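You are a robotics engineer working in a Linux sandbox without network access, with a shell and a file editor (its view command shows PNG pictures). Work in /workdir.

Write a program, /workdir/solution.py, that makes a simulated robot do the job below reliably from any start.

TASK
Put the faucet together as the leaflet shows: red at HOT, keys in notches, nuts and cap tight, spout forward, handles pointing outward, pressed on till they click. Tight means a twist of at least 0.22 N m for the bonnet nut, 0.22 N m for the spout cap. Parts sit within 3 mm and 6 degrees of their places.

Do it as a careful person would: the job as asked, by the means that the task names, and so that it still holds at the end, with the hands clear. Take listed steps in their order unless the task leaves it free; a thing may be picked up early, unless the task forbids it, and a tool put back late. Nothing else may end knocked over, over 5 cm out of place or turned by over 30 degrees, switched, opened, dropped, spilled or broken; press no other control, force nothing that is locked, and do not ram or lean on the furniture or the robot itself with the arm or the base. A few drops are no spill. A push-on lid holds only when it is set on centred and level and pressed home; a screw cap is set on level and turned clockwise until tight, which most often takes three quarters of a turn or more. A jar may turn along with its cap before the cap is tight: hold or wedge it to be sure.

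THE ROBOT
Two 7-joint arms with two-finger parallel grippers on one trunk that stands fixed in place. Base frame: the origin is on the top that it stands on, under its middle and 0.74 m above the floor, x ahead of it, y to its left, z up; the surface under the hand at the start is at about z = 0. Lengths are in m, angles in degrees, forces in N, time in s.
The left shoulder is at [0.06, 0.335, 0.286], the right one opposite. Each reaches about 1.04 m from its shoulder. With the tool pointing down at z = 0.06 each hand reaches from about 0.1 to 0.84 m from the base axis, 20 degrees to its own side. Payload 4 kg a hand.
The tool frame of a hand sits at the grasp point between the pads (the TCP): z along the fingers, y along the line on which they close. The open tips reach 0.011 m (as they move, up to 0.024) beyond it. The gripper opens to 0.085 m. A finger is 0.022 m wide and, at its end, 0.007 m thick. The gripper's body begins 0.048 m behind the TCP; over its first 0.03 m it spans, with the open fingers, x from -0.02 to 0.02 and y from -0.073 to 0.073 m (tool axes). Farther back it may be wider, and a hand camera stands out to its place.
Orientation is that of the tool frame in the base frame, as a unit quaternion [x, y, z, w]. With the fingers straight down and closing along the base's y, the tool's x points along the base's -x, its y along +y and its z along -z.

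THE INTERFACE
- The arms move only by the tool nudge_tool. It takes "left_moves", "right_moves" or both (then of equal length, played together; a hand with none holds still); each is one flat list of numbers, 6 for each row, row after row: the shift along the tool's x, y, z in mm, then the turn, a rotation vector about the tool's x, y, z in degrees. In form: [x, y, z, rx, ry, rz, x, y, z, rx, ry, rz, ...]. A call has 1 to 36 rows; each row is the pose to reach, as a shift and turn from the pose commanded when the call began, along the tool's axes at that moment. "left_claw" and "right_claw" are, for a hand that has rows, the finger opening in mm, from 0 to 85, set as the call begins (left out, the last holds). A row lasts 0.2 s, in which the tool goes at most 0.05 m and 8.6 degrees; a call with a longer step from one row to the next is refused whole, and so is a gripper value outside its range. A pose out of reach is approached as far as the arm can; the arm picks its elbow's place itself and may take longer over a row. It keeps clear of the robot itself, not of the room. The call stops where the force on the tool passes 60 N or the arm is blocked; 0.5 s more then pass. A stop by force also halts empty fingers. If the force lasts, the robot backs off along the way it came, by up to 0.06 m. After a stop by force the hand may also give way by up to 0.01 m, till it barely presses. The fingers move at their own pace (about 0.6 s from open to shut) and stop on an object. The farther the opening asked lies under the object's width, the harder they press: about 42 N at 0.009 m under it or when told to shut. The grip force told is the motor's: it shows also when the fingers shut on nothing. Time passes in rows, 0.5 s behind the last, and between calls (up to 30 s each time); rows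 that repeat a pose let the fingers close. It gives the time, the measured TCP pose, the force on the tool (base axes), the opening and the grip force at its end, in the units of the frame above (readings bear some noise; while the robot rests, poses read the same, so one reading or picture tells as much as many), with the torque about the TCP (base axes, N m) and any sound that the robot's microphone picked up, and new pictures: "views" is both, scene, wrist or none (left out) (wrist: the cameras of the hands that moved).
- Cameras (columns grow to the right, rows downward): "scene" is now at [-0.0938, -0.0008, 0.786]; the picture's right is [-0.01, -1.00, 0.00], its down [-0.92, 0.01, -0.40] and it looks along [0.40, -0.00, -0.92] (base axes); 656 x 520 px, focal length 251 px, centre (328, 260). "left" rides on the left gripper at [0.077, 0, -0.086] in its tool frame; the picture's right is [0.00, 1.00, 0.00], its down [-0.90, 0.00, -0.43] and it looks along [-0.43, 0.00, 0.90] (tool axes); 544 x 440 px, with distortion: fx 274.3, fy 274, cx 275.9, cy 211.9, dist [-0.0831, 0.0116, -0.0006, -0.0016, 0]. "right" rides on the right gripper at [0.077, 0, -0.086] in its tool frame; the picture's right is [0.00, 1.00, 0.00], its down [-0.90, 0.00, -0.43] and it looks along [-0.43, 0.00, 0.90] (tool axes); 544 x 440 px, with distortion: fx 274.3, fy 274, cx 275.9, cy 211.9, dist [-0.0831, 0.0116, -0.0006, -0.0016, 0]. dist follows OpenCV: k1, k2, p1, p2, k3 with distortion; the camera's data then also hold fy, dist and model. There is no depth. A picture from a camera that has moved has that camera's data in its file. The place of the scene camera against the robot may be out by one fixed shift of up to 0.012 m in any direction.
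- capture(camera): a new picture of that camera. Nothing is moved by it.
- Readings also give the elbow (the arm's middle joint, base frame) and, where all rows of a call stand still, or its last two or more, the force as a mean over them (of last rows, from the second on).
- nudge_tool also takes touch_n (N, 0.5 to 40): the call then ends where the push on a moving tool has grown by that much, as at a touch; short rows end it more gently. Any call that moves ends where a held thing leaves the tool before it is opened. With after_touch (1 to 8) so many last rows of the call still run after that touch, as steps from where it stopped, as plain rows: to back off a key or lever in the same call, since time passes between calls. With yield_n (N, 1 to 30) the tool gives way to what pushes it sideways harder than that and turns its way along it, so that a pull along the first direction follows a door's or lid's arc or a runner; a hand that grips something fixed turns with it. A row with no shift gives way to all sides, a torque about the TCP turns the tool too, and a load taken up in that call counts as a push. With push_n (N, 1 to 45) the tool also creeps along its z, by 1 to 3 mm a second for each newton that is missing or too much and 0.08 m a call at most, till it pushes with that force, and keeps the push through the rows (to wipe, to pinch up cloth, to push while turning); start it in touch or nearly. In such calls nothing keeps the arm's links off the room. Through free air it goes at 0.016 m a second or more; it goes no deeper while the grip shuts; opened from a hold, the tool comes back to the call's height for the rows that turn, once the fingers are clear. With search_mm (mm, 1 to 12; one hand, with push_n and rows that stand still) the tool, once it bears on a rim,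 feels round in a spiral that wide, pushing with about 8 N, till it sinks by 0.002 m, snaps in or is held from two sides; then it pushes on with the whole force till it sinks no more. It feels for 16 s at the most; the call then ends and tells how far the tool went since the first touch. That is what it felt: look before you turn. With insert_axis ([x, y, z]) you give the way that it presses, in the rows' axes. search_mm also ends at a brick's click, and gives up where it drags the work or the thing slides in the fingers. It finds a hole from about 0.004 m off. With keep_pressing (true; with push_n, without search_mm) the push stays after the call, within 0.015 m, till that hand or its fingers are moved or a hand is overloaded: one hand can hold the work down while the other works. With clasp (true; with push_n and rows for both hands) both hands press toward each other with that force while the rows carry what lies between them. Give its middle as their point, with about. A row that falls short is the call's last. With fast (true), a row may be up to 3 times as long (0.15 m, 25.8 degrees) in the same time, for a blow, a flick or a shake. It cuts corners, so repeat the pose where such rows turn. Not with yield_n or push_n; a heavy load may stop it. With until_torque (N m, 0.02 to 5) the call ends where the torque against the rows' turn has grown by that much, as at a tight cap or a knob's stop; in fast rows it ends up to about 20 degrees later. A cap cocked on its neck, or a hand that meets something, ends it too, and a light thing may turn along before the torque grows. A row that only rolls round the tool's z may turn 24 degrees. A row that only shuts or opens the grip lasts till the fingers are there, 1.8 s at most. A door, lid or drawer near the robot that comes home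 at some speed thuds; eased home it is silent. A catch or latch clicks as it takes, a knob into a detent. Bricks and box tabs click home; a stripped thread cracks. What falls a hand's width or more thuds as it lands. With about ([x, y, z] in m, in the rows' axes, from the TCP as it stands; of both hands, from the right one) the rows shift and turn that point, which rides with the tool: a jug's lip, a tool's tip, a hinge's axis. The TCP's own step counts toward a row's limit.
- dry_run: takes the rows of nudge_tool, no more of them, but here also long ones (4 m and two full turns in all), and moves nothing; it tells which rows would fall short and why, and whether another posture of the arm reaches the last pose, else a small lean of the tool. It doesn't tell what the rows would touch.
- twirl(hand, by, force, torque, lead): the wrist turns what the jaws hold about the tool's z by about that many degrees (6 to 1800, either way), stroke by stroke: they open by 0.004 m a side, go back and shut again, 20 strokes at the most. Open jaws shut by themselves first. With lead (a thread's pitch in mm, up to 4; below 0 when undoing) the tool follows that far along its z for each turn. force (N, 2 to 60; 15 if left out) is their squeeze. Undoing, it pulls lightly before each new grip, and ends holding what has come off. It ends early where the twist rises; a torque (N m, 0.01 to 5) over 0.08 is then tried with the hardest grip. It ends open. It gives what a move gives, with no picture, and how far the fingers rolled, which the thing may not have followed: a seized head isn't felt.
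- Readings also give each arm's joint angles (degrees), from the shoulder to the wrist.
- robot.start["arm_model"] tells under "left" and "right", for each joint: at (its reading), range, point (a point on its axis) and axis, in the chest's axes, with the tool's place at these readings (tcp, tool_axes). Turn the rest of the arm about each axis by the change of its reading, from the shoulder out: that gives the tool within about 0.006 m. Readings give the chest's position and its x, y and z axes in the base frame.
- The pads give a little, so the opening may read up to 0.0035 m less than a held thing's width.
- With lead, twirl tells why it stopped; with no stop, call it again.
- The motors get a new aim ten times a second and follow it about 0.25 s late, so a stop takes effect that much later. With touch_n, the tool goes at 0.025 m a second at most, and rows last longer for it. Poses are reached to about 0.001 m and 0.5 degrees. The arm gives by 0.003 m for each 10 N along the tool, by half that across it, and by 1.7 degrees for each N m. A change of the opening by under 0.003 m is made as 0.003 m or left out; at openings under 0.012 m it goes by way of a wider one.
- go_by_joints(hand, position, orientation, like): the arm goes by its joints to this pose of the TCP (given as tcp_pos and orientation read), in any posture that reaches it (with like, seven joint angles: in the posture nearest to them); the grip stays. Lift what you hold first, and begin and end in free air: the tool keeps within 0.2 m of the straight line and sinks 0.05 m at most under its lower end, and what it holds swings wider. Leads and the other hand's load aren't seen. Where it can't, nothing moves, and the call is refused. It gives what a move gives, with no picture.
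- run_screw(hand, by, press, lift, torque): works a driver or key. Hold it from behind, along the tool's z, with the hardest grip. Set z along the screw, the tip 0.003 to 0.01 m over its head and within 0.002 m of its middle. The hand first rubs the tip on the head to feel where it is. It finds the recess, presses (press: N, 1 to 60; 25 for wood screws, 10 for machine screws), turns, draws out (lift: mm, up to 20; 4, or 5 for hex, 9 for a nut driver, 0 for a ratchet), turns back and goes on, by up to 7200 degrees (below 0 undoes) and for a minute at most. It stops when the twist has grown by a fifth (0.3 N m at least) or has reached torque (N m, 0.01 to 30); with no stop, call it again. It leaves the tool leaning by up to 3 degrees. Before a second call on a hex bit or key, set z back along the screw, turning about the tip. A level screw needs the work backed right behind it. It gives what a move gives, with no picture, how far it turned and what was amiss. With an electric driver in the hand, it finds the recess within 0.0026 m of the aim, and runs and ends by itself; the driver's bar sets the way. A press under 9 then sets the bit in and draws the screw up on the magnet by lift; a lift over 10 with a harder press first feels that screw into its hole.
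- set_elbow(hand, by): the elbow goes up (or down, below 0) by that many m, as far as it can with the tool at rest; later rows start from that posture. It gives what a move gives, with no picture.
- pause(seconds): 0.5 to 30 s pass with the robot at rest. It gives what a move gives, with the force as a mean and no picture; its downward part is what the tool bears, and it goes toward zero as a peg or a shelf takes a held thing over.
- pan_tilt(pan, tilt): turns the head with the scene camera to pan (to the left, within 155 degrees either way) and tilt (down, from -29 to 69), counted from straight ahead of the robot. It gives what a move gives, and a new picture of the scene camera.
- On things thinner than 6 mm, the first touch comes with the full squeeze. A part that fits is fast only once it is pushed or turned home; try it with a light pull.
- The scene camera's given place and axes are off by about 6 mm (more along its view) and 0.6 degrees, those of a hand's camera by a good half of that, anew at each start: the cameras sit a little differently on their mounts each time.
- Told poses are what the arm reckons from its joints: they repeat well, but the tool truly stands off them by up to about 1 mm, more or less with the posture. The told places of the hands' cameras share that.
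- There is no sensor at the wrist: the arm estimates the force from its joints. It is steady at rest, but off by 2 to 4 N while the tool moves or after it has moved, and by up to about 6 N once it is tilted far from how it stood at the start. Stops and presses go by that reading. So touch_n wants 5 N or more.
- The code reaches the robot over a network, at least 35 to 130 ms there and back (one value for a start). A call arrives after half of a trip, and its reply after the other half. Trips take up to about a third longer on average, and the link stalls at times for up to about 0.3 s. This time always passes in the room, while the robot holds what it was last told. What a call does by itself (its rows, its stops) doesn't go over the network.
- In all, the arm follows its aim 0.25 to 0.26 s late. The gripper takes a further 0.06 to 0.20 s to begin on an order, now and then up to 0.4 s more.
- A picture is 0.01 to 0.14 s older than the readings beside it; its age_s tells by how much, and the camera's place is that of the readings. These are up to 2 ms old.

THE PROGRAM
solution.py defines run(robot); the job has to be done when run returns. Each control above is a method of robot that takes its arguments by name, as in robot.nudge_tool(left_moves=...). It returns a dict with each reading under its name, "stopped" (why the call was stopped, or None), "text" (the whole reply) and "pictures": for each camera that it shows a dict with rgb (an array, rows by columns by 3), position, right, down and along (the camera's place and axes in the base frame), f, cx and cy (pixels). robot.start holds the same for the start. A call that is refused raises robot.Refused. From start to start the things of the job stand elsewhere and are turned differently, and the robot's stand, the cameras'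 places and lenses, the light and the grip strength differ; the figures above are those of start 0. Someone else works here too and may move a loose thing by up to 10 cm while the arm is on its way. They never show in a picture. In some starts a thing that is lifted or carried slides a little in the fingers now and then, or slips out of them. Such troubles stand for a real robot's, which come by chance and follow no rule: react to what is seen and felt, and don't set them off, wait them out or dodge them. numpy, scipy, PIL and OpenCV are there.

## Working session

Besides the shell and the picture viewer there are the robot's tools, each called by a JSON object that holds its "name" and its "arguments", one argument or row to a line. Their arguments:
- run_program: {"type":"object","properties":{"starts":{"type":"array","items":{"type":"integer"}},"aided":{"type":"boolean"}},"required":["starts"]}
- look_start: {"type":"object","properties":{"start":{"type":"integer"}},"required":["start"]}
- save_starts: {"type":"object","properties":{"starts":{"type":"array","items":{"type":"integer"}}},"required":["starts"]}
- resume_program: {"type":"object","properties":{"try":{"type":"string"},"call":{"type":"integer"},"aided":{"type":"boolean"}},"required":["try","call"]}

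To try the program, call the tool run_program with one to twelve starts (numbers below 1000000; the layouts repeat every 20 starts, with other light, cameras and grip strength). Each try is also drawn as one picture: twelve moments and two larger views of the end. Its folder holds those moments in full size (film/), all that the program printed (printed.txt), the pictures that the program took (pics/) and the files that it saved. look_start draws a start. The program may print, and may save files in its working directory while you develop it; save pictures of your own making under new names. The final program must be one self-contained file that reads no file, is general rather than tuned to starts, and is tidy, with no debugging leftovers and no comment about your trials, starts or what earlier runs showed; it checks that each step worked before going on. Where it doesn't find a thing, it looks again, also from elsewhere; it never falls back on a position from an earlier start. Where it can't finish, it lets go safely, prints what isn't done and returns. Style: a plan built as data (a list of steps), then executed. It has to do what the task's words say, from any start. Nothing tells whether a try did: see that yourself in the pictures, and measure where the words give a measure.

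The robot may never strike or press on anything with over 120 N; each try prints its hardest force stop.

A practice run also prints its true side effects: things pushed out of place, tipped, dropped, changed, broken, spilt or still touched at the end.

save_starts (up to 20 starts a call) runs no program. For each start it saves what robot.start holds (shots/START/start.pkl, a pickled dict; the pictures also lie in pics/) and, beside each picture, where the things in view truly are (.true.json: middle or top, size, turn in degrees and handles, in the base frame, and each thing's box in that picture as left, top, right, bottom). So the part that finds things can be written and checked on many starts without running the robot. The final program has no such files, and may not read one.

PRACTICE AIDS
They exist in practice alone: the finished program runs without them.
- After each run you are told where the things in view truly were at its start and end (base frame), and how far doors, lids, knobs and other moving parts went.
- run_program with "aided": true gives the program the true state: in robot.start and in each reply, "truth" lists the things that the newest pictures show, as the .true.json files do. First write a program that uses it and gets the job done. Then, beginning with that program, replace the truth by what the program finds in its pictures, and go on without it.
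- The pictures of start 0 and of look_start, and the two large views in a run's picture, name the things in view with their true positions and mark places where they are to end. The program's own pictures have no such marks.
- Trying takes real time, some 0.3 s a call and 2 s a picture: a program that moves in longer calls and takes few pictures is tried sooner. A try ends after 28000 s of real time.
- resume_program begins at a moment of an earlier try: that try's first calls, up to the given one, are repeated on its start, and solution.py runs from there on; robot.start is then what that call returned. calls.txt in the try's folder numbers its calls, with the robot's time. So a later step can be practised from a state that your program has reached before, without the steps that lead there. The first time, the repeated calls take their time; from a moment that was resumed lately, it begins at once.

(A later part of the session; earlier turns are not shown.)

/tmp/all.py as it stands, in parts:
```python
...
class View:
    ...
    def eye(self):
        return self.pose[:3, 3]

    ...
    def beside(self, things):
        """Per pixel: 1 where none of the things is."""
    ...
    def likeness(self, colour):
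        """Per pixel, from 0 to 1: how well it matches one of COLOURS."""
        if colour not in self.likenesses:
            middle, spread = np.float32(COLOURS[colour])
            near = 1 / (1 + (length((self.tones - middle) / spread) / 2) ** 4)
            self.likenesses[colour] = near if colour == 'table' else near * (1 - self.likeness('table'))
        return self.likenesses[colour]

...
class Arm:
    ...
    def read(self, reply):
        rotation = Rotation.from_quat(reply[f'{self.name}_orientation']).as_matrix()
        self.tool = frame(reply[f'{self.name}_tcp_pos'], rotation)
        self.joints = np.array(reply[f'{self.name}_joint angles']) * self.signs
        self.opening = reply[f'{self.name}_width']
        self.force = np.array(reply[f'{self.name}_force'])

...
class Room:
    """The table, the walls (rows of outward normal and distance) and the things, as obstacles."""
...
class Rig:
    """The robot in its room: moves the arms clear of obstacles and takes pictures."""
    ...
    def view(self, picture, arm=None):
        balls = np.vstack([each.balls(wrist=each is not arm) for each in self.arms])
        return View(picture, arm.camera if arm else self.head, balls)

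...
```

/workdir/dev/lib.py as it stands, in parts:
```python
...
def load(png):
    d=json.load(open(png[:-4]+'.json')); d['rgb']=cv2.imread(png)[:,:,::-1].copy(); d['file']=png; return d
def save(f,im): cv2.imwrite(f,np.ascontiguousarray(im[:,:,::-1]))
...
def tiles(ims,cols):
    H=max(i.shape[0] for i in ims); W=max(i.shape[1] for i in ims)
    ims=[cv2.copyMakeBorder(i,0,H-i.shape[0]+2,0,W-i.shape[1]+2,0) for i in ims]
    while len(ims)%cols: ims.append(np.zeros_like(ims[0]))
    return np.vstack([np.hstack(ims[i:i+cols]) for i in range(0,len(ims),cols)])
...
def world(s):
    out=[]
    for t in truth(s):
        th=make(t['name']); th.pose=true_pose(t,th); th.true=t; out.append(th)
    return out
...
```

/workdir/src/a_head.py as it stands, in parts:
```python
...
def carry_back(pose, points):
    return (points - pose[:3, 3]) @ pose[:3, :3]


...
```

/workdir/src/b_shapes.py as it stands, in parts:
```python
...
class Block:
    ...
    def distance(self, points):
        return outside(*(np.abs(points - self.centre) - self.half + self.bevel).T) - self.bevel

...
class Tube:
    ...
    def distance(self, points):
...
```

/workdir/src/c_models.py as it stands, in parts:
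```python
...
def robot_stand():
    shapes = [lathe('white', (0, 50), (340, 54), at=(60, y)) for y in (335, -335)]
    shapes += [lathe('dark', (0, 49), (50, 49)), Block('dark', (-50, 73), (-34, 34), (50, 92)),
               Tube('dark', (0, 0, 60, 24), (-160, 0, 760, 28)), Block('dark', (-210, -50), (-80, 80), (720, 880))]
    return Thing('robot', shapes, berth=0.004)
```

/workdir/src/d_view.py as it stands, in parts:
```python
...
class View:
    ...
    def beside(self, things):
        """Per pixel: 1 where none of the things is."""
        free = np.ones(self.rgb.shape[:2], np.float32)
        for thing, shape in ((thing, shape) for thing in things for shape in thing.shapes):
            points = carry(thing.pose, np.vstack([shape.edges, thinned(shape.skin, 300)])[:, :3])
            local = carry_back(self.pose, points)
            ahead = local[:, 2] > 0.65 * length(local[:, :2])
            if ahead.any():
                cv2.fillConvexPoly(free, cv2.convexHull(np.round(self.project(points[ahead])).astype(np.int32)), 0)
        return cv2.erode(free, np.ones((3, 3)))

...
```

```bash
cd /workdir && cat src/f_arm.py src/g_rig.py
```

```text
# ---------------------------------------------------------------- arms and hands

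DOWN = frame(rotation=np.diag([-1.0, 1.0, -1.0]))
CAMERA_MOUNT = shift(0.077, 0, -0.086) @ turn(Y, -25.4) @ turn(Z, 90)
UPPER_ARM, FOREARM, WRIST_TO_TCP = 0.4208, 0.3143, 0.3095
JOINT_RANGES = np.array([(-168, 168), (-120, 120), (-168, 168), (18, 142), (-110, 110), (12, 113), (-169, 169)])
WIDE_OPEN = 0.085


def tip_reach(opening):
    """How far the fingertips are beyond the TCP."""
    return np.sqrt(0.05715 ** 2 - (opening / 2 - 0.0049) ** 2) - 0.0325


def hand_balls(opening):
    """The hand as rows of (x, y, z, radius) in the tool frame."""
    inner, tips, share = opening / 2 / MM, tip_reach(opening) / MM, opening / WIDE_OPEN
    finger = [(x, inner + 3.5, tips - back, 3.6) for x in (-7.5, -2.5, 2.5, 7.5) for back in (3.5, 9, 14)]
    finger += [(x, inner + 6, tips - back, 6.3) for x in (-7, 0, 7) for back in (20, 28, 36)]
    finger += [(x, inner + 8, tips - 47, 9) for x in (-10, 0, 10)] + [(x, inner + 22, tips - 51, 10) for x in (-5, 5)]
    knuckle = np.array([0, 55 + 7 * share, -64 - 24 * share, 13])
    finger += [knuckle, (knuckle + (0, inner + 22, tips - 51, 13)) / 2]
    middle = [(0, y, -68, 20) for y in (-30, -10, 10, 30)] + [(0, 0, z, 42) for z in (-105, -135)]
    return np.vstack([finger, np.array(finger) * (1, -1, 1, 1), middle]) * MM


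WRIST_BALLS = np.array([(83, 0, -100, 30), (52, 0, -128, 26), (52, -20, -168, 32), (52, 20, -168, 32),
                        (0, 0, -180, 50), (0, 0, -225, 52), (0, 0, -270, 56), (0, 0, -310, 60)]) * MM


class Arm:
    """One arm's kinematics and its last readings. Joint angles are mirrored so that both arms count alike."""

    def __init__(self, name, side):
        self.name, self.shoulder = name, np.array([0.06, side * 0.335, 0.286])
        self.signs = np.array([-side, 1, side, 1, side, 1, side])
        self.camera = Camera()
        self.tool = self.aim = self.joints = self.opening = self.force = None
        self.load = self.grip = None

    def read(self, reply):
        rotation = Rotation.from_quat(reply[f'{self.name}_orientation']).as_matrix()
        self.tool = frame(reply[f'{self.name}_tcp_pos'], rotation)
        self.joints = np.array(reply[f'{self.name}_joint angles']) * self.signs
        self.opening = reply[f'{self.name}_width']
        self.force = np.array(reply[f'{self.name}_force'])

    def posture(self, tool, twist=0.0, checked=True):
        """Joint angles that reach a tool pose with the given third joint, or None."""
        way = carry(tool, -WRIST_TO_TCP * Z) - self.shoulder
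        cosine = (way @ way - UPPER_ARM ** 2 - FOREARM ** 2) / (2 * UPPER_ARM * FOREARM)
        elbow, third = np.arccos(np.clip(cosine, -1, 1)), np.radians(twist)
        ahead, aside = FOREARM * np.sin(elbow) * np.array([np.cos(third), np.sin(third)])
        out = np.sqrt(max(way[:2] @ way[:2] - aside ** 2, 0))
        first = np.arctan2(way[1], way[0]) - np.arctan2(aside, out)
        second = np.arctan2(out, way[2]) - np.arctan2(ahead, UPPER_ARM + FOREARM * np.cos(elbow))
        upper = np.degrees([first, second, third, elbow])
        rest = (turn(Z, upper[0]) @ turn(Y, upper[1]) @ turn(Z, twist) @ turn(Y, upper[3])).T @ tool
        wrist = np.degrees([np.arctan2(rest[1, 2], rest[0, 2]), np.arccos(np.clip(rest[2, 2], -1, 1)),
                            np.arctan2(-rest[2, 1], rest[2, 0])])
        joints = np.r_[upper, wrist]
        reached = out > 0.1 and np.all((joints >= JOINT_RANGES[:, 0]) & (joints <= JOINT_RANGES[:, 1]))
        return joints if reached or not checked else None

    def skeleton(self, joints):
        """Elbows, wrists and tool poses for rows of joint angles."""
        upper = Rotation.from_euler('ZYZ', joints[:, :3], degrees=True)
        fore = upper * Rotation.from_euler('Y', joints[:, 3:4], degrees=True)
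        hand = fore * Rotation.from_euler('ZYZ', joints[:, 4:] + (0, 0, 180), degrees=True)
        elbows = self.shoulder + upper.apply(UPPER_ARM * Z)
        wrists = elbows + fore.apply(FOREARM * Z)
        tools = np.tile(np.eye(4), (len(joints), 1, 1))
        tools[:, :3, :3], tools[:, :3, 3] = hand.as_matrix(), wrists + hand.apply(WRIST_TO_TCP * Z)
        return elbows, wrists, tools

    def link_balls(self, joints):
        """Upper arm and forearm as balls, for rows of joint angles."""
        elbows, wrists, _ = self.skeleton(joints)
        centres = [self.shoulder + share * (elbows - self.shoulder) for share in np.linspace(0.45, 1, 5)]
        centres += [elbows + share * (wrists - elbows) for share in (0.2, 0.4, 0.6, 0.8)]
        return np.concatenate([np.stack(centres, 1), np.full((len(joints), len(centres), 1), 0.062)], -1)

    def balls(self, wrist=True):
        """The arm as it stands now."""
        local = np.vstack([hand_balls(self.opening), WRIST_BALLS[0 if wrist else len(WRIST_BALLS):]])
        return np.vstack([placed(self.tool[None], local)[0], self.link_balls(self.joints[None])[0]])


def placed(poses, balls):
    """The balls at each of the poses."""
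    centres = balls[:, :3] @ poses[:, :3, :3].transpose(0, 2, 1) + poses[:, None, :3, 3]
    return np.concatenate([centres, np.broadcast_to(balls[:, 3:], (*centres.shape[:2], 1))], -1)


def load_balls(thing, grip):
    """A thing that is held at the pose grip, as balls in the tool frame."""
    points = carry(grip, thinned(thing.skin[:, :3], 90))
    return np.c_[points, np.full(len(points), MM)]


class Room:
    """The table, the walls (rows of outward normal and distance) and the things, as obstacles."""

    def __init__(self, things):
        self.things, self.walls = things, np.empty((0, 4))

    def gaps(self, balls, ignore=(), table=True):
        """The free space round each of the balls, up to 5 cm."""
        centres, radii = balls.reshape(-1, 4)[:, :3], balls.reshape(-1, 4)[:, 3]
        gaps = np.minimum(centres[:, 2] - radii if table else 1, np.full(len(radii), 0.05))
        for wall in self.walls:
            gaps = np.minimum(gaps, wall[3] - centres @ wall[:3] - radii)
        for thing in self.things:
            if thing.pose is not None and thing not in ignore:
                near = np.flatnonzero(length(centres - thing.centre) - radii < thing.reach + 0.05)
                if len(near):
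                    gap = thing.distance(carry_back(thing.pose, centres[near])) - radii[near] - thing.berth
                    gaps[near] = np.minimum(gaps[near], gap)
        return gaps.reshape(balls.shape[:-1])


# ---------------------------------------------------------------- moving and looking

TWISTS = (0, 25, -25, 50, -50)
TRAVEL_GAP = 0.018
PARKED = np.array([0, -12, 0, 45, 0, 110, 0])
TUCKED = np.array([0, -5, 0, 95, 0, 90, 0])


def effort(one, other):
    """Roughly the seconds that a move between two postures takes."""
    return np.abs((one - other) * (1, 1, 1, 1, 1, 1, 0.6)).max() / 40


class Rig:
    """The robot in its room: moves the arms clear of obstacles and takes pictures."""

    def __init__(self, robot, room):
        self.robot, self.room = robot, room
        self.arms = [Arm('left', 1), Arm('right', -1)]
        self.head = Camera()
        self.parked = set()
        self.note(robot.start)

    def note(self, reply):
        for arm in self.arms:
            arm.read(reply)
            if arm.aim is None or reply['stopped'] or np.any(np.greater(apart(arm.aim, arm.tool), (2.5 * MM, 1.5))):
                arm.aim = arm.tool
        return reply

    def other(self, arm):
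        return self.arms[arm is self.arms[0]]

    def view(self, picture, arm=None):
        balls = np.vstack([each.balls(wrist=each is not arm) for each in self.arms])
        return View(picture, arm.camera if arm else self.head, balls)

    def snap(self, arm=None):
        name = arm.name if arm else 'scene'
        return self.view(self.robot.capture(camera=name)['pictures'][name], arm)

    def clearance(self, arm, joints, opening=None, carried=None, ignore=(), both=True):
        """The least free space round the arm and its load, for each row of joint angles."""
        local = [hand_balls(arm.opening if opening is None else opening), WRIST_BALLS]
        carried = carried or (arm.load and (arm.load, arm.grip))
        if carried:
            local, ignore = local + [load_balls(*carried)], (*ignore, carried[0])
        balls = np.concatenate([placed(arm.skeleton(joints)[2], np.vstack(local)), arm.link_balls(joints)], 1)
        gaps = self.room.gaps(balls, ignore)
        if both:
            others = self.other(arm).balls()
            for other in others[others[:, 3] > 0.009]:
                gaps = np.minimum(gaps, length(balls[..., :3] - other[:3]) - balls[..., 3] - other[3] - 0.01)
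        return gaps.min(1)

    def route(self, arm, goal):
        """Postures that lead from the present one to the goal with room to spare, or None."""
        def detours(joints):
            tool = arm.skeleton(joints[None])[2][0]
            raised = [arm.posture(shift(z=rise) @ tool, joints[2]) for rise in (0.06, 0.15)]
            tucked = TUCKED + np.r_[joints[0] + joints[2], np.zeros(5), np.clip(joints[6], -165, 165)]
            return [[]] + [[via] for via in raised if via is not None] + [[tucked]]

        def free(one, other):
            key = (*one, *other)
            if key not in checked:
                path = np.linspace(one, other, 3 + int(np.abs(other - one).max() / 2.5))
                checked[key] = self.clearance(arm, path).min() >= needed
            return checked[key]

        start = arm.posture(arm.tool, arm.joints[2], checked=False)
        start += np.round((arm.joints - start) / 360) * 360
        ends = self.clearance(arm, np.array([start, goal]))
        needed, checked = min(TRAVEL_GAP, ends[0] - 2 * MM, max(ends[1] - 2 * MM, 3 * MM)), {}
        routes = [[start, *first, *second, goal] for first in detours(start) for second in detours(goal)]
        for route in sorted(routes, key=lambda r: sum(effort(a, b) + 0.5 for a, b in zip(r, r[1:]))):
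            if all(free(a, b) for a, b in zip(route, route[1:])):
                return route
        return None

    def travel(self, arm, goal):
        """Takes the arm to a posture, after parking the other one."""
        self.park(self.other(arm))
        self.follow_route(arm, goal)

    def follow_route(self, arm, goal):
        route = self.route(arm, goal)
        if route is None:
            raise Setback(f'no free way for the {arm.name} arm')
        self.parked.discard(arm)
        for one, other in zip(route, route[1:]):
            legs = 1 + int(np.abs(other - one)[:6].max() / 65)
            stops = np.linspace(one, other, legs + 1)[1:]
            for joints, tool in zip(stops, arm.skeleton(stops)[2]):
                try:
                    reply = self.robot.go_by_joints(
                        hand=arm.name, position=tool[:3, 3].tolist(), like=(joints * arm.signs).tolist(),
                        orientation=Rotation.from_matrix(tool[:3, :3]).as_quat().tolist())
                except self.robot.Refused as refusal:
                    raise Setback(f'the {arm.name} arm cannot go there: {refusal}') from None
                arm.aim = tool
                if self.note(reply)['stopped']:
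                    raise Setback(f'the {arm.name} arm was stopped: {reply["stopped"]}')

    def park(self, arm):
        """Raises the arm out of the other's way and out of the head camera's view."""
        if arm in self.parked:
            return
        for heading in (0, 20, -20, 40, -40, 60, -60):
            goal = PARKED + np.r_[heading, np.zeros(5), np.clip(arm.joints[6], -165, 165)]
            if self.clearance(arm, goal[None])[0] > TRAVEL_GAP and self.route(arm, goal):
                self.follow_route(arm, goal)
                self.parked.add(arm)
                return
        raise Setback(f'no place to park the {arm.name} arm')

    def nudge(self, arm, poses, opening=None, **options):
        """Takes the tool through the poses, one row each."""
        changes = invert(arm.aim) @ np.array(poses)
        rows = np.c_[changes[:, :3, 3] / MM, Rotation.from_matrix(changes[:, :3, :3]).as_rotvec(degrees=True)]
        options[f'{arm.name}_moves'] = rows.ravel().tolist()
        if opening is not None:
            options[f'{arm.name}_claw'] = float(opening / MM)
        reply = self.robot.nudge_tool(**options)
        arm.aim = poses[-1]
        return self.note(reply)

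    def slide(self, arm, goal, stride=0.03, **options):
        """Takes the tool straight to a pose."""
        distance, angle = apart(goal, arm.aim)
        rows, change = min(36, 1 + int(max(distance / stride, angle / 7))), difference(goal, arm.aim)
        return self.nudge(arm, [displaced(arm.aim, change * (k + 1) / rows) for k in range(rows)], **options)

    def set_fingers(self, arm, opening):
        self.nudge(arm, [arm.aim], opening)

    def viewpoints(self, arm, target, distance):
        """Postures with free space round them in which the hand's camera sees the target, and their sight lines."""
        found = []
        for yaw, pitch in itertools.product(range(0, 360, 20), (0, 20, -15)):
            tool = turn(Z, yaw) @ DOWN @ turn(Y, pitch)
            sight = (tool @ CAMERA_MOUNT)[:3, :3] @ unit(np.array([0, -0.15, 1]))
            tool[:3, 3] = target - distance * sight - (tool @ CAMERA_MOUNT)[:3, 3]
            joints = arm.posture(tool)
            if joints is not None:
                found.append((joints, sight))
        if not found:
            return []
        gaps = self.clearance(arm, np.array([joints for joints, _ in found]), WIDE_OPEN, both=False)
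        lines = np.array([target - np.linspace(0.4, 0.7, 8)[:, None] * distance * sight for _, sight in found])
        in_sight = self.room.gaps(np.concatenate([lines, np.zeros((len(found), 8, 1))], -1)).min(1) > 0.005
        return [each for each, free in zip(found, (gaps > TRAVEL_GAP) & in_sight) if free]

    def look_round(self, arm, target, distances, variety=35):
        """Views of the target, one from each distance, with sight lines about variety degrees apart."""
        def merit(option):
            angles = [np.degrees(np.arccos(np.clip(option[1] @ unit(target - view.eye), -1, 1))) for view in views]
            return min(angles + [variety]) / 6 - effort(arm.joints, option[0])

        views = []
        self.park(self.other(arm))
        for distance in distances:
            options = self.viewpoints(arm, target, distance) or self.viewpoints(arm, target, distance + 0.06)
            for joints, _ in sorted(options, key=merit, reverse=True)[:4]:
                try:
                    self.travel(arm, joints)
                except Setback:
                    continue
                views.append(self.snap(arm))
                break
        return views
```

```bash
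cd /workdir && cat dev/lib.py dev/collect.py dev/build.py; cat /tmp/t8.py
```

```text
import glob,json,pickle,os,sys,time
_src=''.join(open(f).read() for f in sorted(glob.glob('/workdir/src/*.py')))
exec(compile(_src,'/tmp/all.py','exec')); open('/tmp/all.py','w').write(_src)
np.set_printoptions(precision=2,suppress=True,linewidth=200)
def load(png):
    d=json.load(open(png[:-4]+'.json')); d['rgb']=cv2.imread(png)[:,:,::-1].copy(); d['file']=png; return d
def save(f,im): cv2.imwrite(f,np.ascontiguousarray(im[:,:,::-1]))
def truth(s):
    T={}
    for c in ('scene','left','right'):
        for t in json.load(open(f'/workdir/shots/{s}/pics/000_{c}.true.json'))['things']: T[(t['name'],tuple(t['centre']))]=t
    return list(T.values())
def tiles(ims,cols):
    H=max(i.shape[0] for i in ims); W=max(i.shape[1] for i in ims)
    ims=[cv2.copyMakeBorder(i,0,H-i.shape[0]+2,0,W-i.shape[1]+2,0) for i in ims]
    while len(ims)%cols: ims.append(np.zeros_like(ims[0]))
    return np.vstack([np.hstack(ims[i:i+cols]) for i in range(0,len(ims),cols)])
def overlay(v,things,size=380,spots=False,pad=1.25,gain=1.3,draw=True):
    if not isinstance(things,list): things=[things]
    t=things[0]; uv=v.project(carry(t.pose,t.skin[::7,:3])); lo,hi=uv.min(0),uv.max(0); c=(lo+hi)/2; w=max(hi-lo)*pad+6; s=size/w
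    M=np.array([[s,0,size/2-s*c[0]],[0,s,size/2-s*c[1]]]); im=cv2.warpAffine(v.rgb,M,(size,size),flags=cv2.INTER_CUBIC)
    im=np.clip(im*float(gain),0,255).astype(np.uint8)
    if draw:
      for t in things:
        e,sp,col=t.seen_from(v.eye,t.pose,400)
        for p in (v.project(e[:,:3])-c)*s+size/2: cv2.circle(im,tuple(np.round(np.clip(p,-9999,9999)*16).astype(int)),10,(0,255,0),-1,cv2.LINE_AA,4)
        if spots:
            for p in (v.project(sp)-c)*s+size/2: cv2.circle(im,tuple(np.round(p).astype(int)),1,(255,0,255),-1)
    return im
def make(name):
    return {'red cartridge':lambda:cartridge('red'),'blue cartridge':lambda:cartridge('blue'),'diverter valve':diverter,'bearing ring':ring,'spout':spout,'bonnet nut':nut,'hot handle':lambda:handle('red'),'cold handle':lambda:handle('blue'),'spout cap':cap,'leaflet':leaflet,'faucet parts board':board,'faucet body':body}[name]()
def true_pose(t,th):
    n=t['name']; yaw=t['yaw']+(90 if n in('leaflet','faucet parts board','faucet body') else 180 if 'handle' in n else -90 if n=='spout' else 0)
    if n=='leaflet': return frame([*t['centre'][:2],0])@turn(Z,yaw)@shift(-.0965)@th.rests[0]
    return frame(t['centre'])@turn(Z,yaw)@frame(-th.middle)
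def world(s):
    out=[]
    for t in truth(s):
        th=make(t['name']); th.pose=true_pose(t,th); th.true=t; out.append(th)
    return out
RUNS={int(d.split('start')[1]):d for d in sorted(glob.glob('/workdir/runs/01[123]_start*')) if os.path.exists(d+'/log.pkl')}
def dataset(s,cal=True):
    """views (with .tag,.cam) of a collected run, truth world, cameras"""
    d=RUNS[s]; log=pickle.load(open(d+'/log.pkl','rb')); fs=[f for f in sorted(glob.glob(d+'/pics/*.png')) if not os.path.basename(f).startswith('000')]
    arms=[Arm('left',1),Arm('right',-1)]; cams={'left':arms[0].camera,'right':arms[1].camera,'scene':Camera()}; V=[]
    for f,l in zip(fs,log):
        for a,(t,j,o) in zip(arms,l['arms']): a.tool,a.joints,a.opening=t,j,o
        v=View(load(f),cams[l['cam']],np.vstack([a.balls(wrist=a.name!=l['cam']) for a in arms])); v.tag,v.cam,v.file=l['tag'],l['cam'],f; V.append(v)
    if cal and os.path.exists(d+'/cal.pkl'):
        for k,e in pickle.load(open(d+'/cal.pkl','rb')).items(): cams[k].error=e
    return V,world(s%20),cams
def named(W,n): return [t for t in W if t.name==n][0]
import pickle,time
def make(name):
    return {'red cartridge':lambda:cartridge('red'),'blue cartridge':lambda:cartridge('blue'),'diverter valve':diverter,'bearing ring':ring,'spout':spout,'bonnet nut':nut,'hot handle':lambda:handle('red'),'cold handle':lambda:handle('blue'),'spout cap':cap,'leaflet':leaflet,'faucet parts board':board,'faucet body':body}[name]()
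def true_pose(t,th):
    n=t['name']; yaw=t['yaw']+(90 if n in('leaflet','faucet parts board','faucet body') else 180 if 'handle' in n else -90 if n=='spout' else 0)
    if n=='leaflet': return frame([*t['centre'][:2],0])@turn(Z,yaw)@shift(-.0965)@th.rests[0]
    return frame(t['centre'])@turn(Z,yaw)@frame(-th.middle)
def run(robot):
    things=[]
    for t in robot.start['truth']:
        th=make(t['name']); th.pose=true_pose(t,th); th.true=t; things.append(th)
    st=robot_stand(); st.pose=np.eye(4); room=Room(things+[st]); B=[t for t in things if t.name=='faucet body'][0]; Bd=[t for t in things if t.name=='board'][0]
    room.walls=np.array([[*B.pose[:3,i],B.pose[:3,i]@B.pose[:3,3]+d] for i,d in ((0,.3),(1,.7))])
    rig=Rig(robot,room); log=[]; tag=['']; v0=Rig.view; n0=Rig.note; T=[0]; errs=[]
    def view(s,pic,arm=None):
        log.append(dict(tag=tag[0],cam=arm.name if arm else 'scene',pos=pic['position'],arms=[(a.tool,a.joints,a.opening) for a in s.arms])); return v0(s,pic,arm)
    def note(s,r):
        aims=[a.aim for a in s.arms]; out=n0(s,r); T[0]=r['time_s']
        if r['stopped']: print('STOP',r['stopped'])
        errs.append(np.max([apart(x,a.tool) for x,a in zip(aims,s.arms)],0)*[1000,1]); return out
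    Rig.view=view; Rig.note=note; L,R=rig.arms; t0=time.time()
    def mark(x): print(x,'sim',round(T[0]),'pics',len(log),end='; ')
    try:
        for a in sorted(rig.arms,key=lambda a:-a.tool[2,3]): rig.park(a)
        tag[0]='scene'; rig.snap()
        c=(B.centre+2*Bd.centre)/3
        r=robot.pan_tilt(pan=float(np.degrees(np.arctan2(c[1],c[0]+.09))),tilt=62); rig.note(r); rig.view(r['pictures']['scene']); mark('park')
        for a in (R,L):
            tag[0]='body'; rig.look_round(a,carry(B.pose,Z*.07),(.28,.24,.28,.24),60); mark('cal')
            mine=[t for t in things if t.name not in('faucet body','board','leaflet') and (length(t.centre[:2]-L.shoulder[:2])>.27 and t.centre[1]>0)==(a is L)]
            if a is L:
                tag[0]='wide'
                for d in ([.05,0,0],[-.17,-.12,0],[-.17,.12,0]): rig.look_round(a,carry(Bd.pose,np.array(d)),(.32,),20)
            for t in sorted(mine,key=lambda t:t.centre[1]):
                if t.name in('bonnet nut',) and t is not [x for x in mine if x.name==t.name][0]: continue
                tag[0]=t.name; n=len(rig.look_round(a,t.centre,(.26,.26) if t.name=='spout' else (.19,.19),35))
                if n<2: print('FEW',t.name,a.name,n)
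            mark('parts')
    except Setback as e: print('SETBACK',e)
    print('err',np.round(np.median(errs,0),2),np.round(np.max(errs,0),2))
    pickle.dump(log,open('log.pkl','wb'))
import sys,glob
s=''.join(open(f).read() for f in sorted(glob.glob('/workdir/src/*.py')))
for f in sys.argv[1:]: s+='\n\n'+open(f).read()
open('/workdir/solution.py','w').write(s.rstrip()+'\n'); compile(s,'solution.py','exec'); print(len(s.split('\n')),'lines')
import sys; sys.path.insert(0,'/workdir/dev')
from lib import *
class Fake:
    def __init__(s,n): s.start=pickle.load(open(f'/workdir/shots/{n}/start.pkl','rb'))
st=robot_stand(); st.pose=np.eye(4); flat=lambda p:np.zeros(len(p))
for s in range(20):
    W=world(s); r=Rig(Fake(s),Room(W)); V=[r.view(r.robot.start['pictures']['scene'])]; known=[st]; out=[]; t0=time.time()
    for t in (body(),leaflet(),board()):
        C=likely_poses(t,V,((-.2,-.9),(1,.9)),flat,known,5); R=[]
        for p in C:
            p=polish(t,p,V,slack(8,0,0,4)); R.append((agreement(t,p,V)[0][0],p))
        i=np.argmax([x[0] for x in R]); t.pose=R[i][1]; known.append(t); tr=[x for x in W if x.name==t.name]
        d=difference(t.pose,tr[0].pose,t.middle)*[1000,1000,1,1,1,57.3] if tr else np.zeros(6)
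        out.append(f"{t.name[:6]} #{i} {np.array(sorted([x[0] for x in R])[::-1][:3])} {d[[0,1,5]].round()}")
    print(s,*out,round(time.time()-t0,1))
```

```bash
cd /workdir && cat > /tmp/t9.py <<'E'
import sys; sys.path.insert(0,'/workdir/dev')
from lib import *
class Fake:
    def __init__(s,n): s.start=pickle.load(open(f'/workdir/shots/{n}/start.pkl','rb'))
st=robot_stand(); st.pose=np.eye(4)
ims=[]
for s in (0,6,13,15):
    W=world(s); r=Rig(Fake(s),Room(W)); v=r.view(r.robot.start['pictures']['scene'])
    fr=v.beside([st]); im=v.rgb.copy().astype(float)*1.2; im[fr==0]=im[fr==0]*.5+[100,0,0]; m=v.robot_depth<9; im[m]=im[m]*.5+[0,0,100]
    ims.append(np.clip(im,0,255).astype(np.uint8))
save('/tmp/a.png',tiles(ims,2))
E
python3 /tmp/t9.py
```

```text
(no output)
```

View /tmp/a.png

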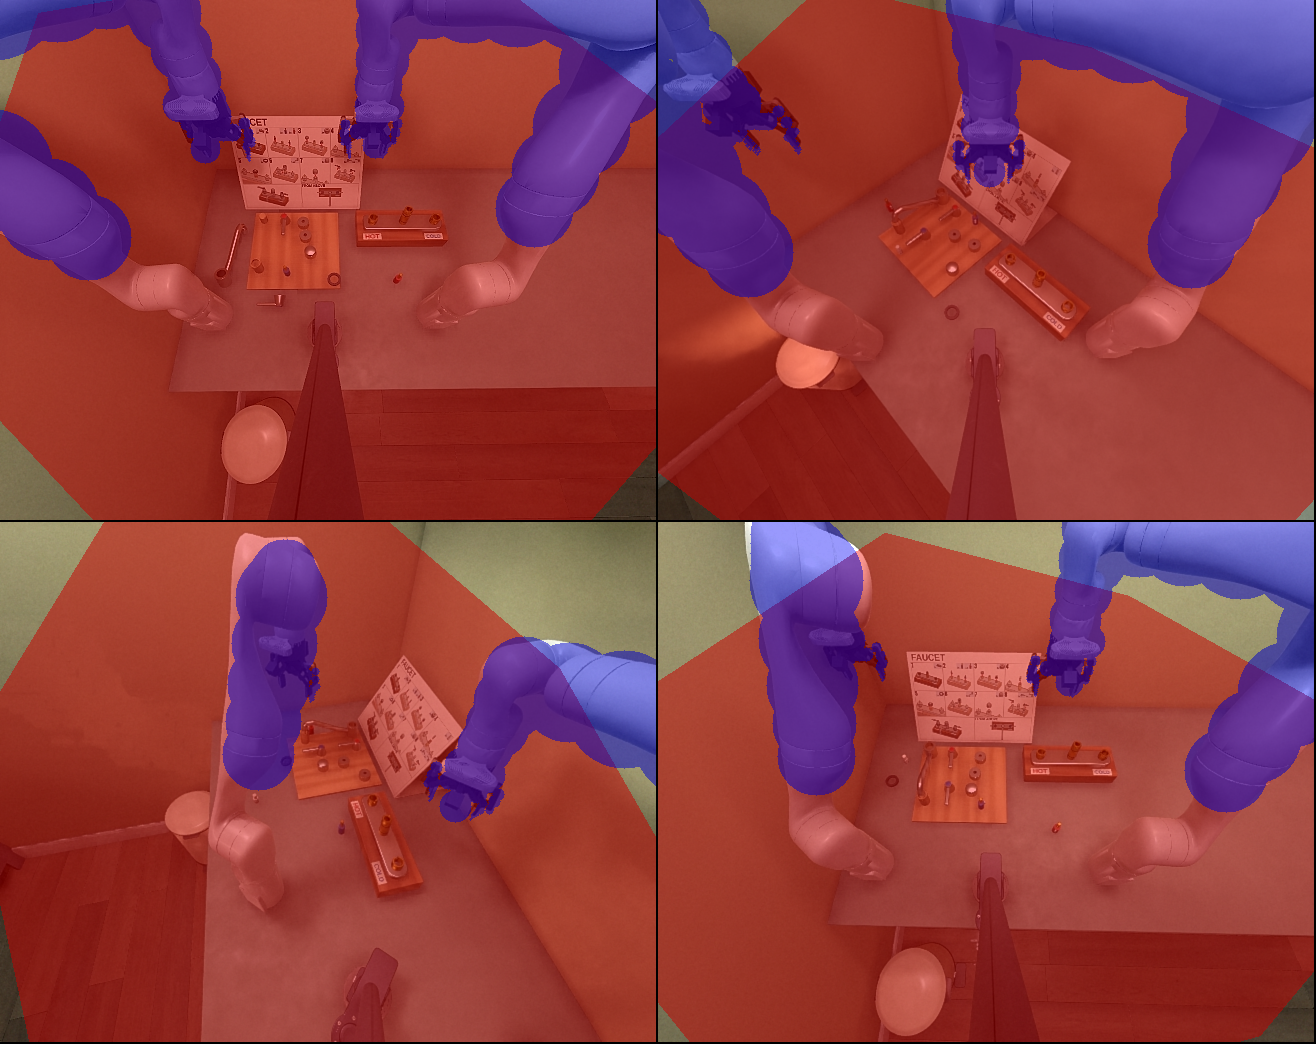

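```bash
cd /workdir && python3 - <<'E'
import re
p='src/d_view.py'; s=open(p).read()
s=s.replace("            if ahead.any():\n","            if ahead.any() and shape.distance(carry_back(thing.pose, self.eye[None])) > 0:\n")
open(p,'w').write(s)
E
python3 /tmp/t8.py
```

```text
0 faucet #4 [0.32 0.3  0.3 ] [ 179.  364. -157.] leafle #0 [0.58 0.57 0.53] [ 150.   46. -174.] board #4 [0.64 0.57 0.54] [  3.  -6. 178.] 0.9
1 faucet #2 [0.71 0.37 0.31] [ 2. -7.  0.] leafle #1 [0.81 0.59 0.59] [23. -4.  0.] board #4 [0.8  0.68 0.61] [-1. -0. -0.] 0.9
2 faucet #4 [0.3  0.29 0.27] [151. 382.  23.] leafle #1 [0.62 0.4  0.36] [141. 114. 178.] board #0 [0.59 0.57 0.41] [-10. -10. 176.] 1.0
3 faucet #4 [0.37 0.3  0.28] [ 91. 312. 162.] leafle #0 [0.83 0.57 0.49] [19.  3.  0.] board #0 [0.54 0.5  0.48] [ -9. -42.  87.] 0.9
4 faucet #2 [0.32 0.32 0.29] [105. 353. 160.] leafle #0 [0.9  0.59 0.51] [ 8.  6. -1.] board #0 [0.58 0.52 0.49] [ 2.  8. 87.] 0.9
5 faucet #2 [0.27 0.27 0.27] [202. 453. 121.] leafle #1 [0.81 0.64 0.41] [ 30. -10.   1.] board #0 [0.61 0.54 0.53] [  8. -24. 176.] 0.9
6 faucet #0 [0.74 0.51 0.32] [ 9. -2. -0.] leafle #4 [0.56 0.52 0.47] [-108.   61.  178.] board #0 [0.65 0.62 0.56] [  6.   8. 175.] 0.9
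7 faucet #0 [0.34 0.28 0.28] [ 85. 331. 174.] leafle #0 [0.69 0.49 0.49] [44. 38. -2.] board #4 [0.6  0.54 0.49] [ 8. 16. 91.] 0.9
8 faucet #0 [0.34 0.33 0.3 ] [ 123.  271. -180.] leafle #1 [0.38 0.34 0.33] [-165. -676.   75.] board #0 [0.61 0.55 0.55] [  3.   2. 177.] 1.0
9 faucet #2 [0.3  0.29 0.28] [108. 203. 176.] leafle #3 [0.67 0.58 0.55] [28.  2.  6.] board #0 [0.65 0.6  0.6 ] [  1.  -5. 178.] 0.9
10 faucet #3 [0.3 0.3 0.3] [160. 438. 144.] leafle #0 [0.81 0.37 0.35] [15.  5.  0.] board #1 [0.65 0.64 0.55] [ -10.  -12. -180.] 0.9
11 faucet #4 [0.36 0.33 0.3 ] [ 98. 315. 162.] leafle #0 [0.86 0.56 0.49] [21.  1. -1.] board #0 [0.53 0.5  0.5 ] [  7. -26.  75.] 0.9
12 faucet #3 [0.31 0.31 0.29] [ 161.  359. -157.] leafle #4 [0.63 0.53 0.31] [23. 11.  7.] board #0 [0.64 0.55 0.52] [-12.   2. 173.] 0.9
13 faucet #0 [0.73 0.31 0.29] [ 7. 11.  1.] leafle #1 [0.78 0.74 0.69] [33.  6.  1.] board #3 [0.68 0.59 0.5 ] [ 1. 22. 85.] 0.9
14 faucet #1 [0.72 0.38 0.34] [-4.  1.  0.] leafle #4 [0.79 0.69 0.68] [ 143.   -5. -180.] board #0 [0.63 0.6  0.53] [  -8.  -14. -179.] 0.9
15 faucet #1 [0.68 0.29 0.28] [11. -1.  1.] leafle #1 [0.87 0.56 0.47] [20.  3.  0.] board #0 [0.67 0.61 0.55] [   6.  -15. -179.] 0.9
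16 faucet #0 [0.71 0.31 0.31] [-2.  1.  0.] leafle #4 [0.8  0.38 0.38] [ 6. 10. -5.] board #2 [0.63 0.55 0.53] [-18.  12.  91.] 0.9
17 faucet #4 [0.35 0.3  0.28] [102. 363. 162.] leafle #2 [0.88 0.78 0.68] [17. -1.  1.] board #0 [0.58 0.53 0.52] [ 5. -9. 90.] 0.9
18 faucet #1 [0.31 0.28 0.27] [ 114.  268. -171.] leafle #2 [0.68 0.58 0.57] [41. -8.  6.] board #0 [0.66 0.6  0.53] [  8.  -9. 177.] 0.9
19 faucet #0 [0.72 0.3  0.27] [ 3.  9. -0.] leafle #0 [0.46 0.35 0.29] [-32. 152. 178.] board #3 [0.62 0.56 0.55] [-7. 24. 90.] 0.9
```

```bash
cd /workdir && cat > /tmp/t9.py <<'E'
import sys; sys.path.insert(0,'/workdir/dev')
from lib import *
class Fake:
    def __init__(s,n): s.start=pickle.load(open(f'/workdir/shots/{n}/start.pkl','rb'))
ims=[]
for s in (0,2,8):
    W=world(s); r=Rig(Fake(s),Room(W)); v=r.view(r.robot.start['pictures']['scene'])
    cr=lambda a:a[60:340,170:500]
    ims.append(cr(np.clip(v.rgb*1.3,0,255).astype(np.uint8)))
    ims.append(cr((np.dstack([v.likeness('brown'),v.likeness('wood'),v.likeness('table')])*255).astype(np.uint8)))
    ims.append(cr((np.dstack([v.likeness('brass'),v.likeness('white'),v.likeness('chrome')])*255).astype(np.uint8)))
    ims.append(cr((np.dstack([v.likeness('red'),v.likeness('dark'),v.likeness('blue')])*255).astype(np.uint8)))
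save('/tmp/a.png',tiles(ims,4))
E
python3 /tmp/t9.py
```

```text
(no output)
```

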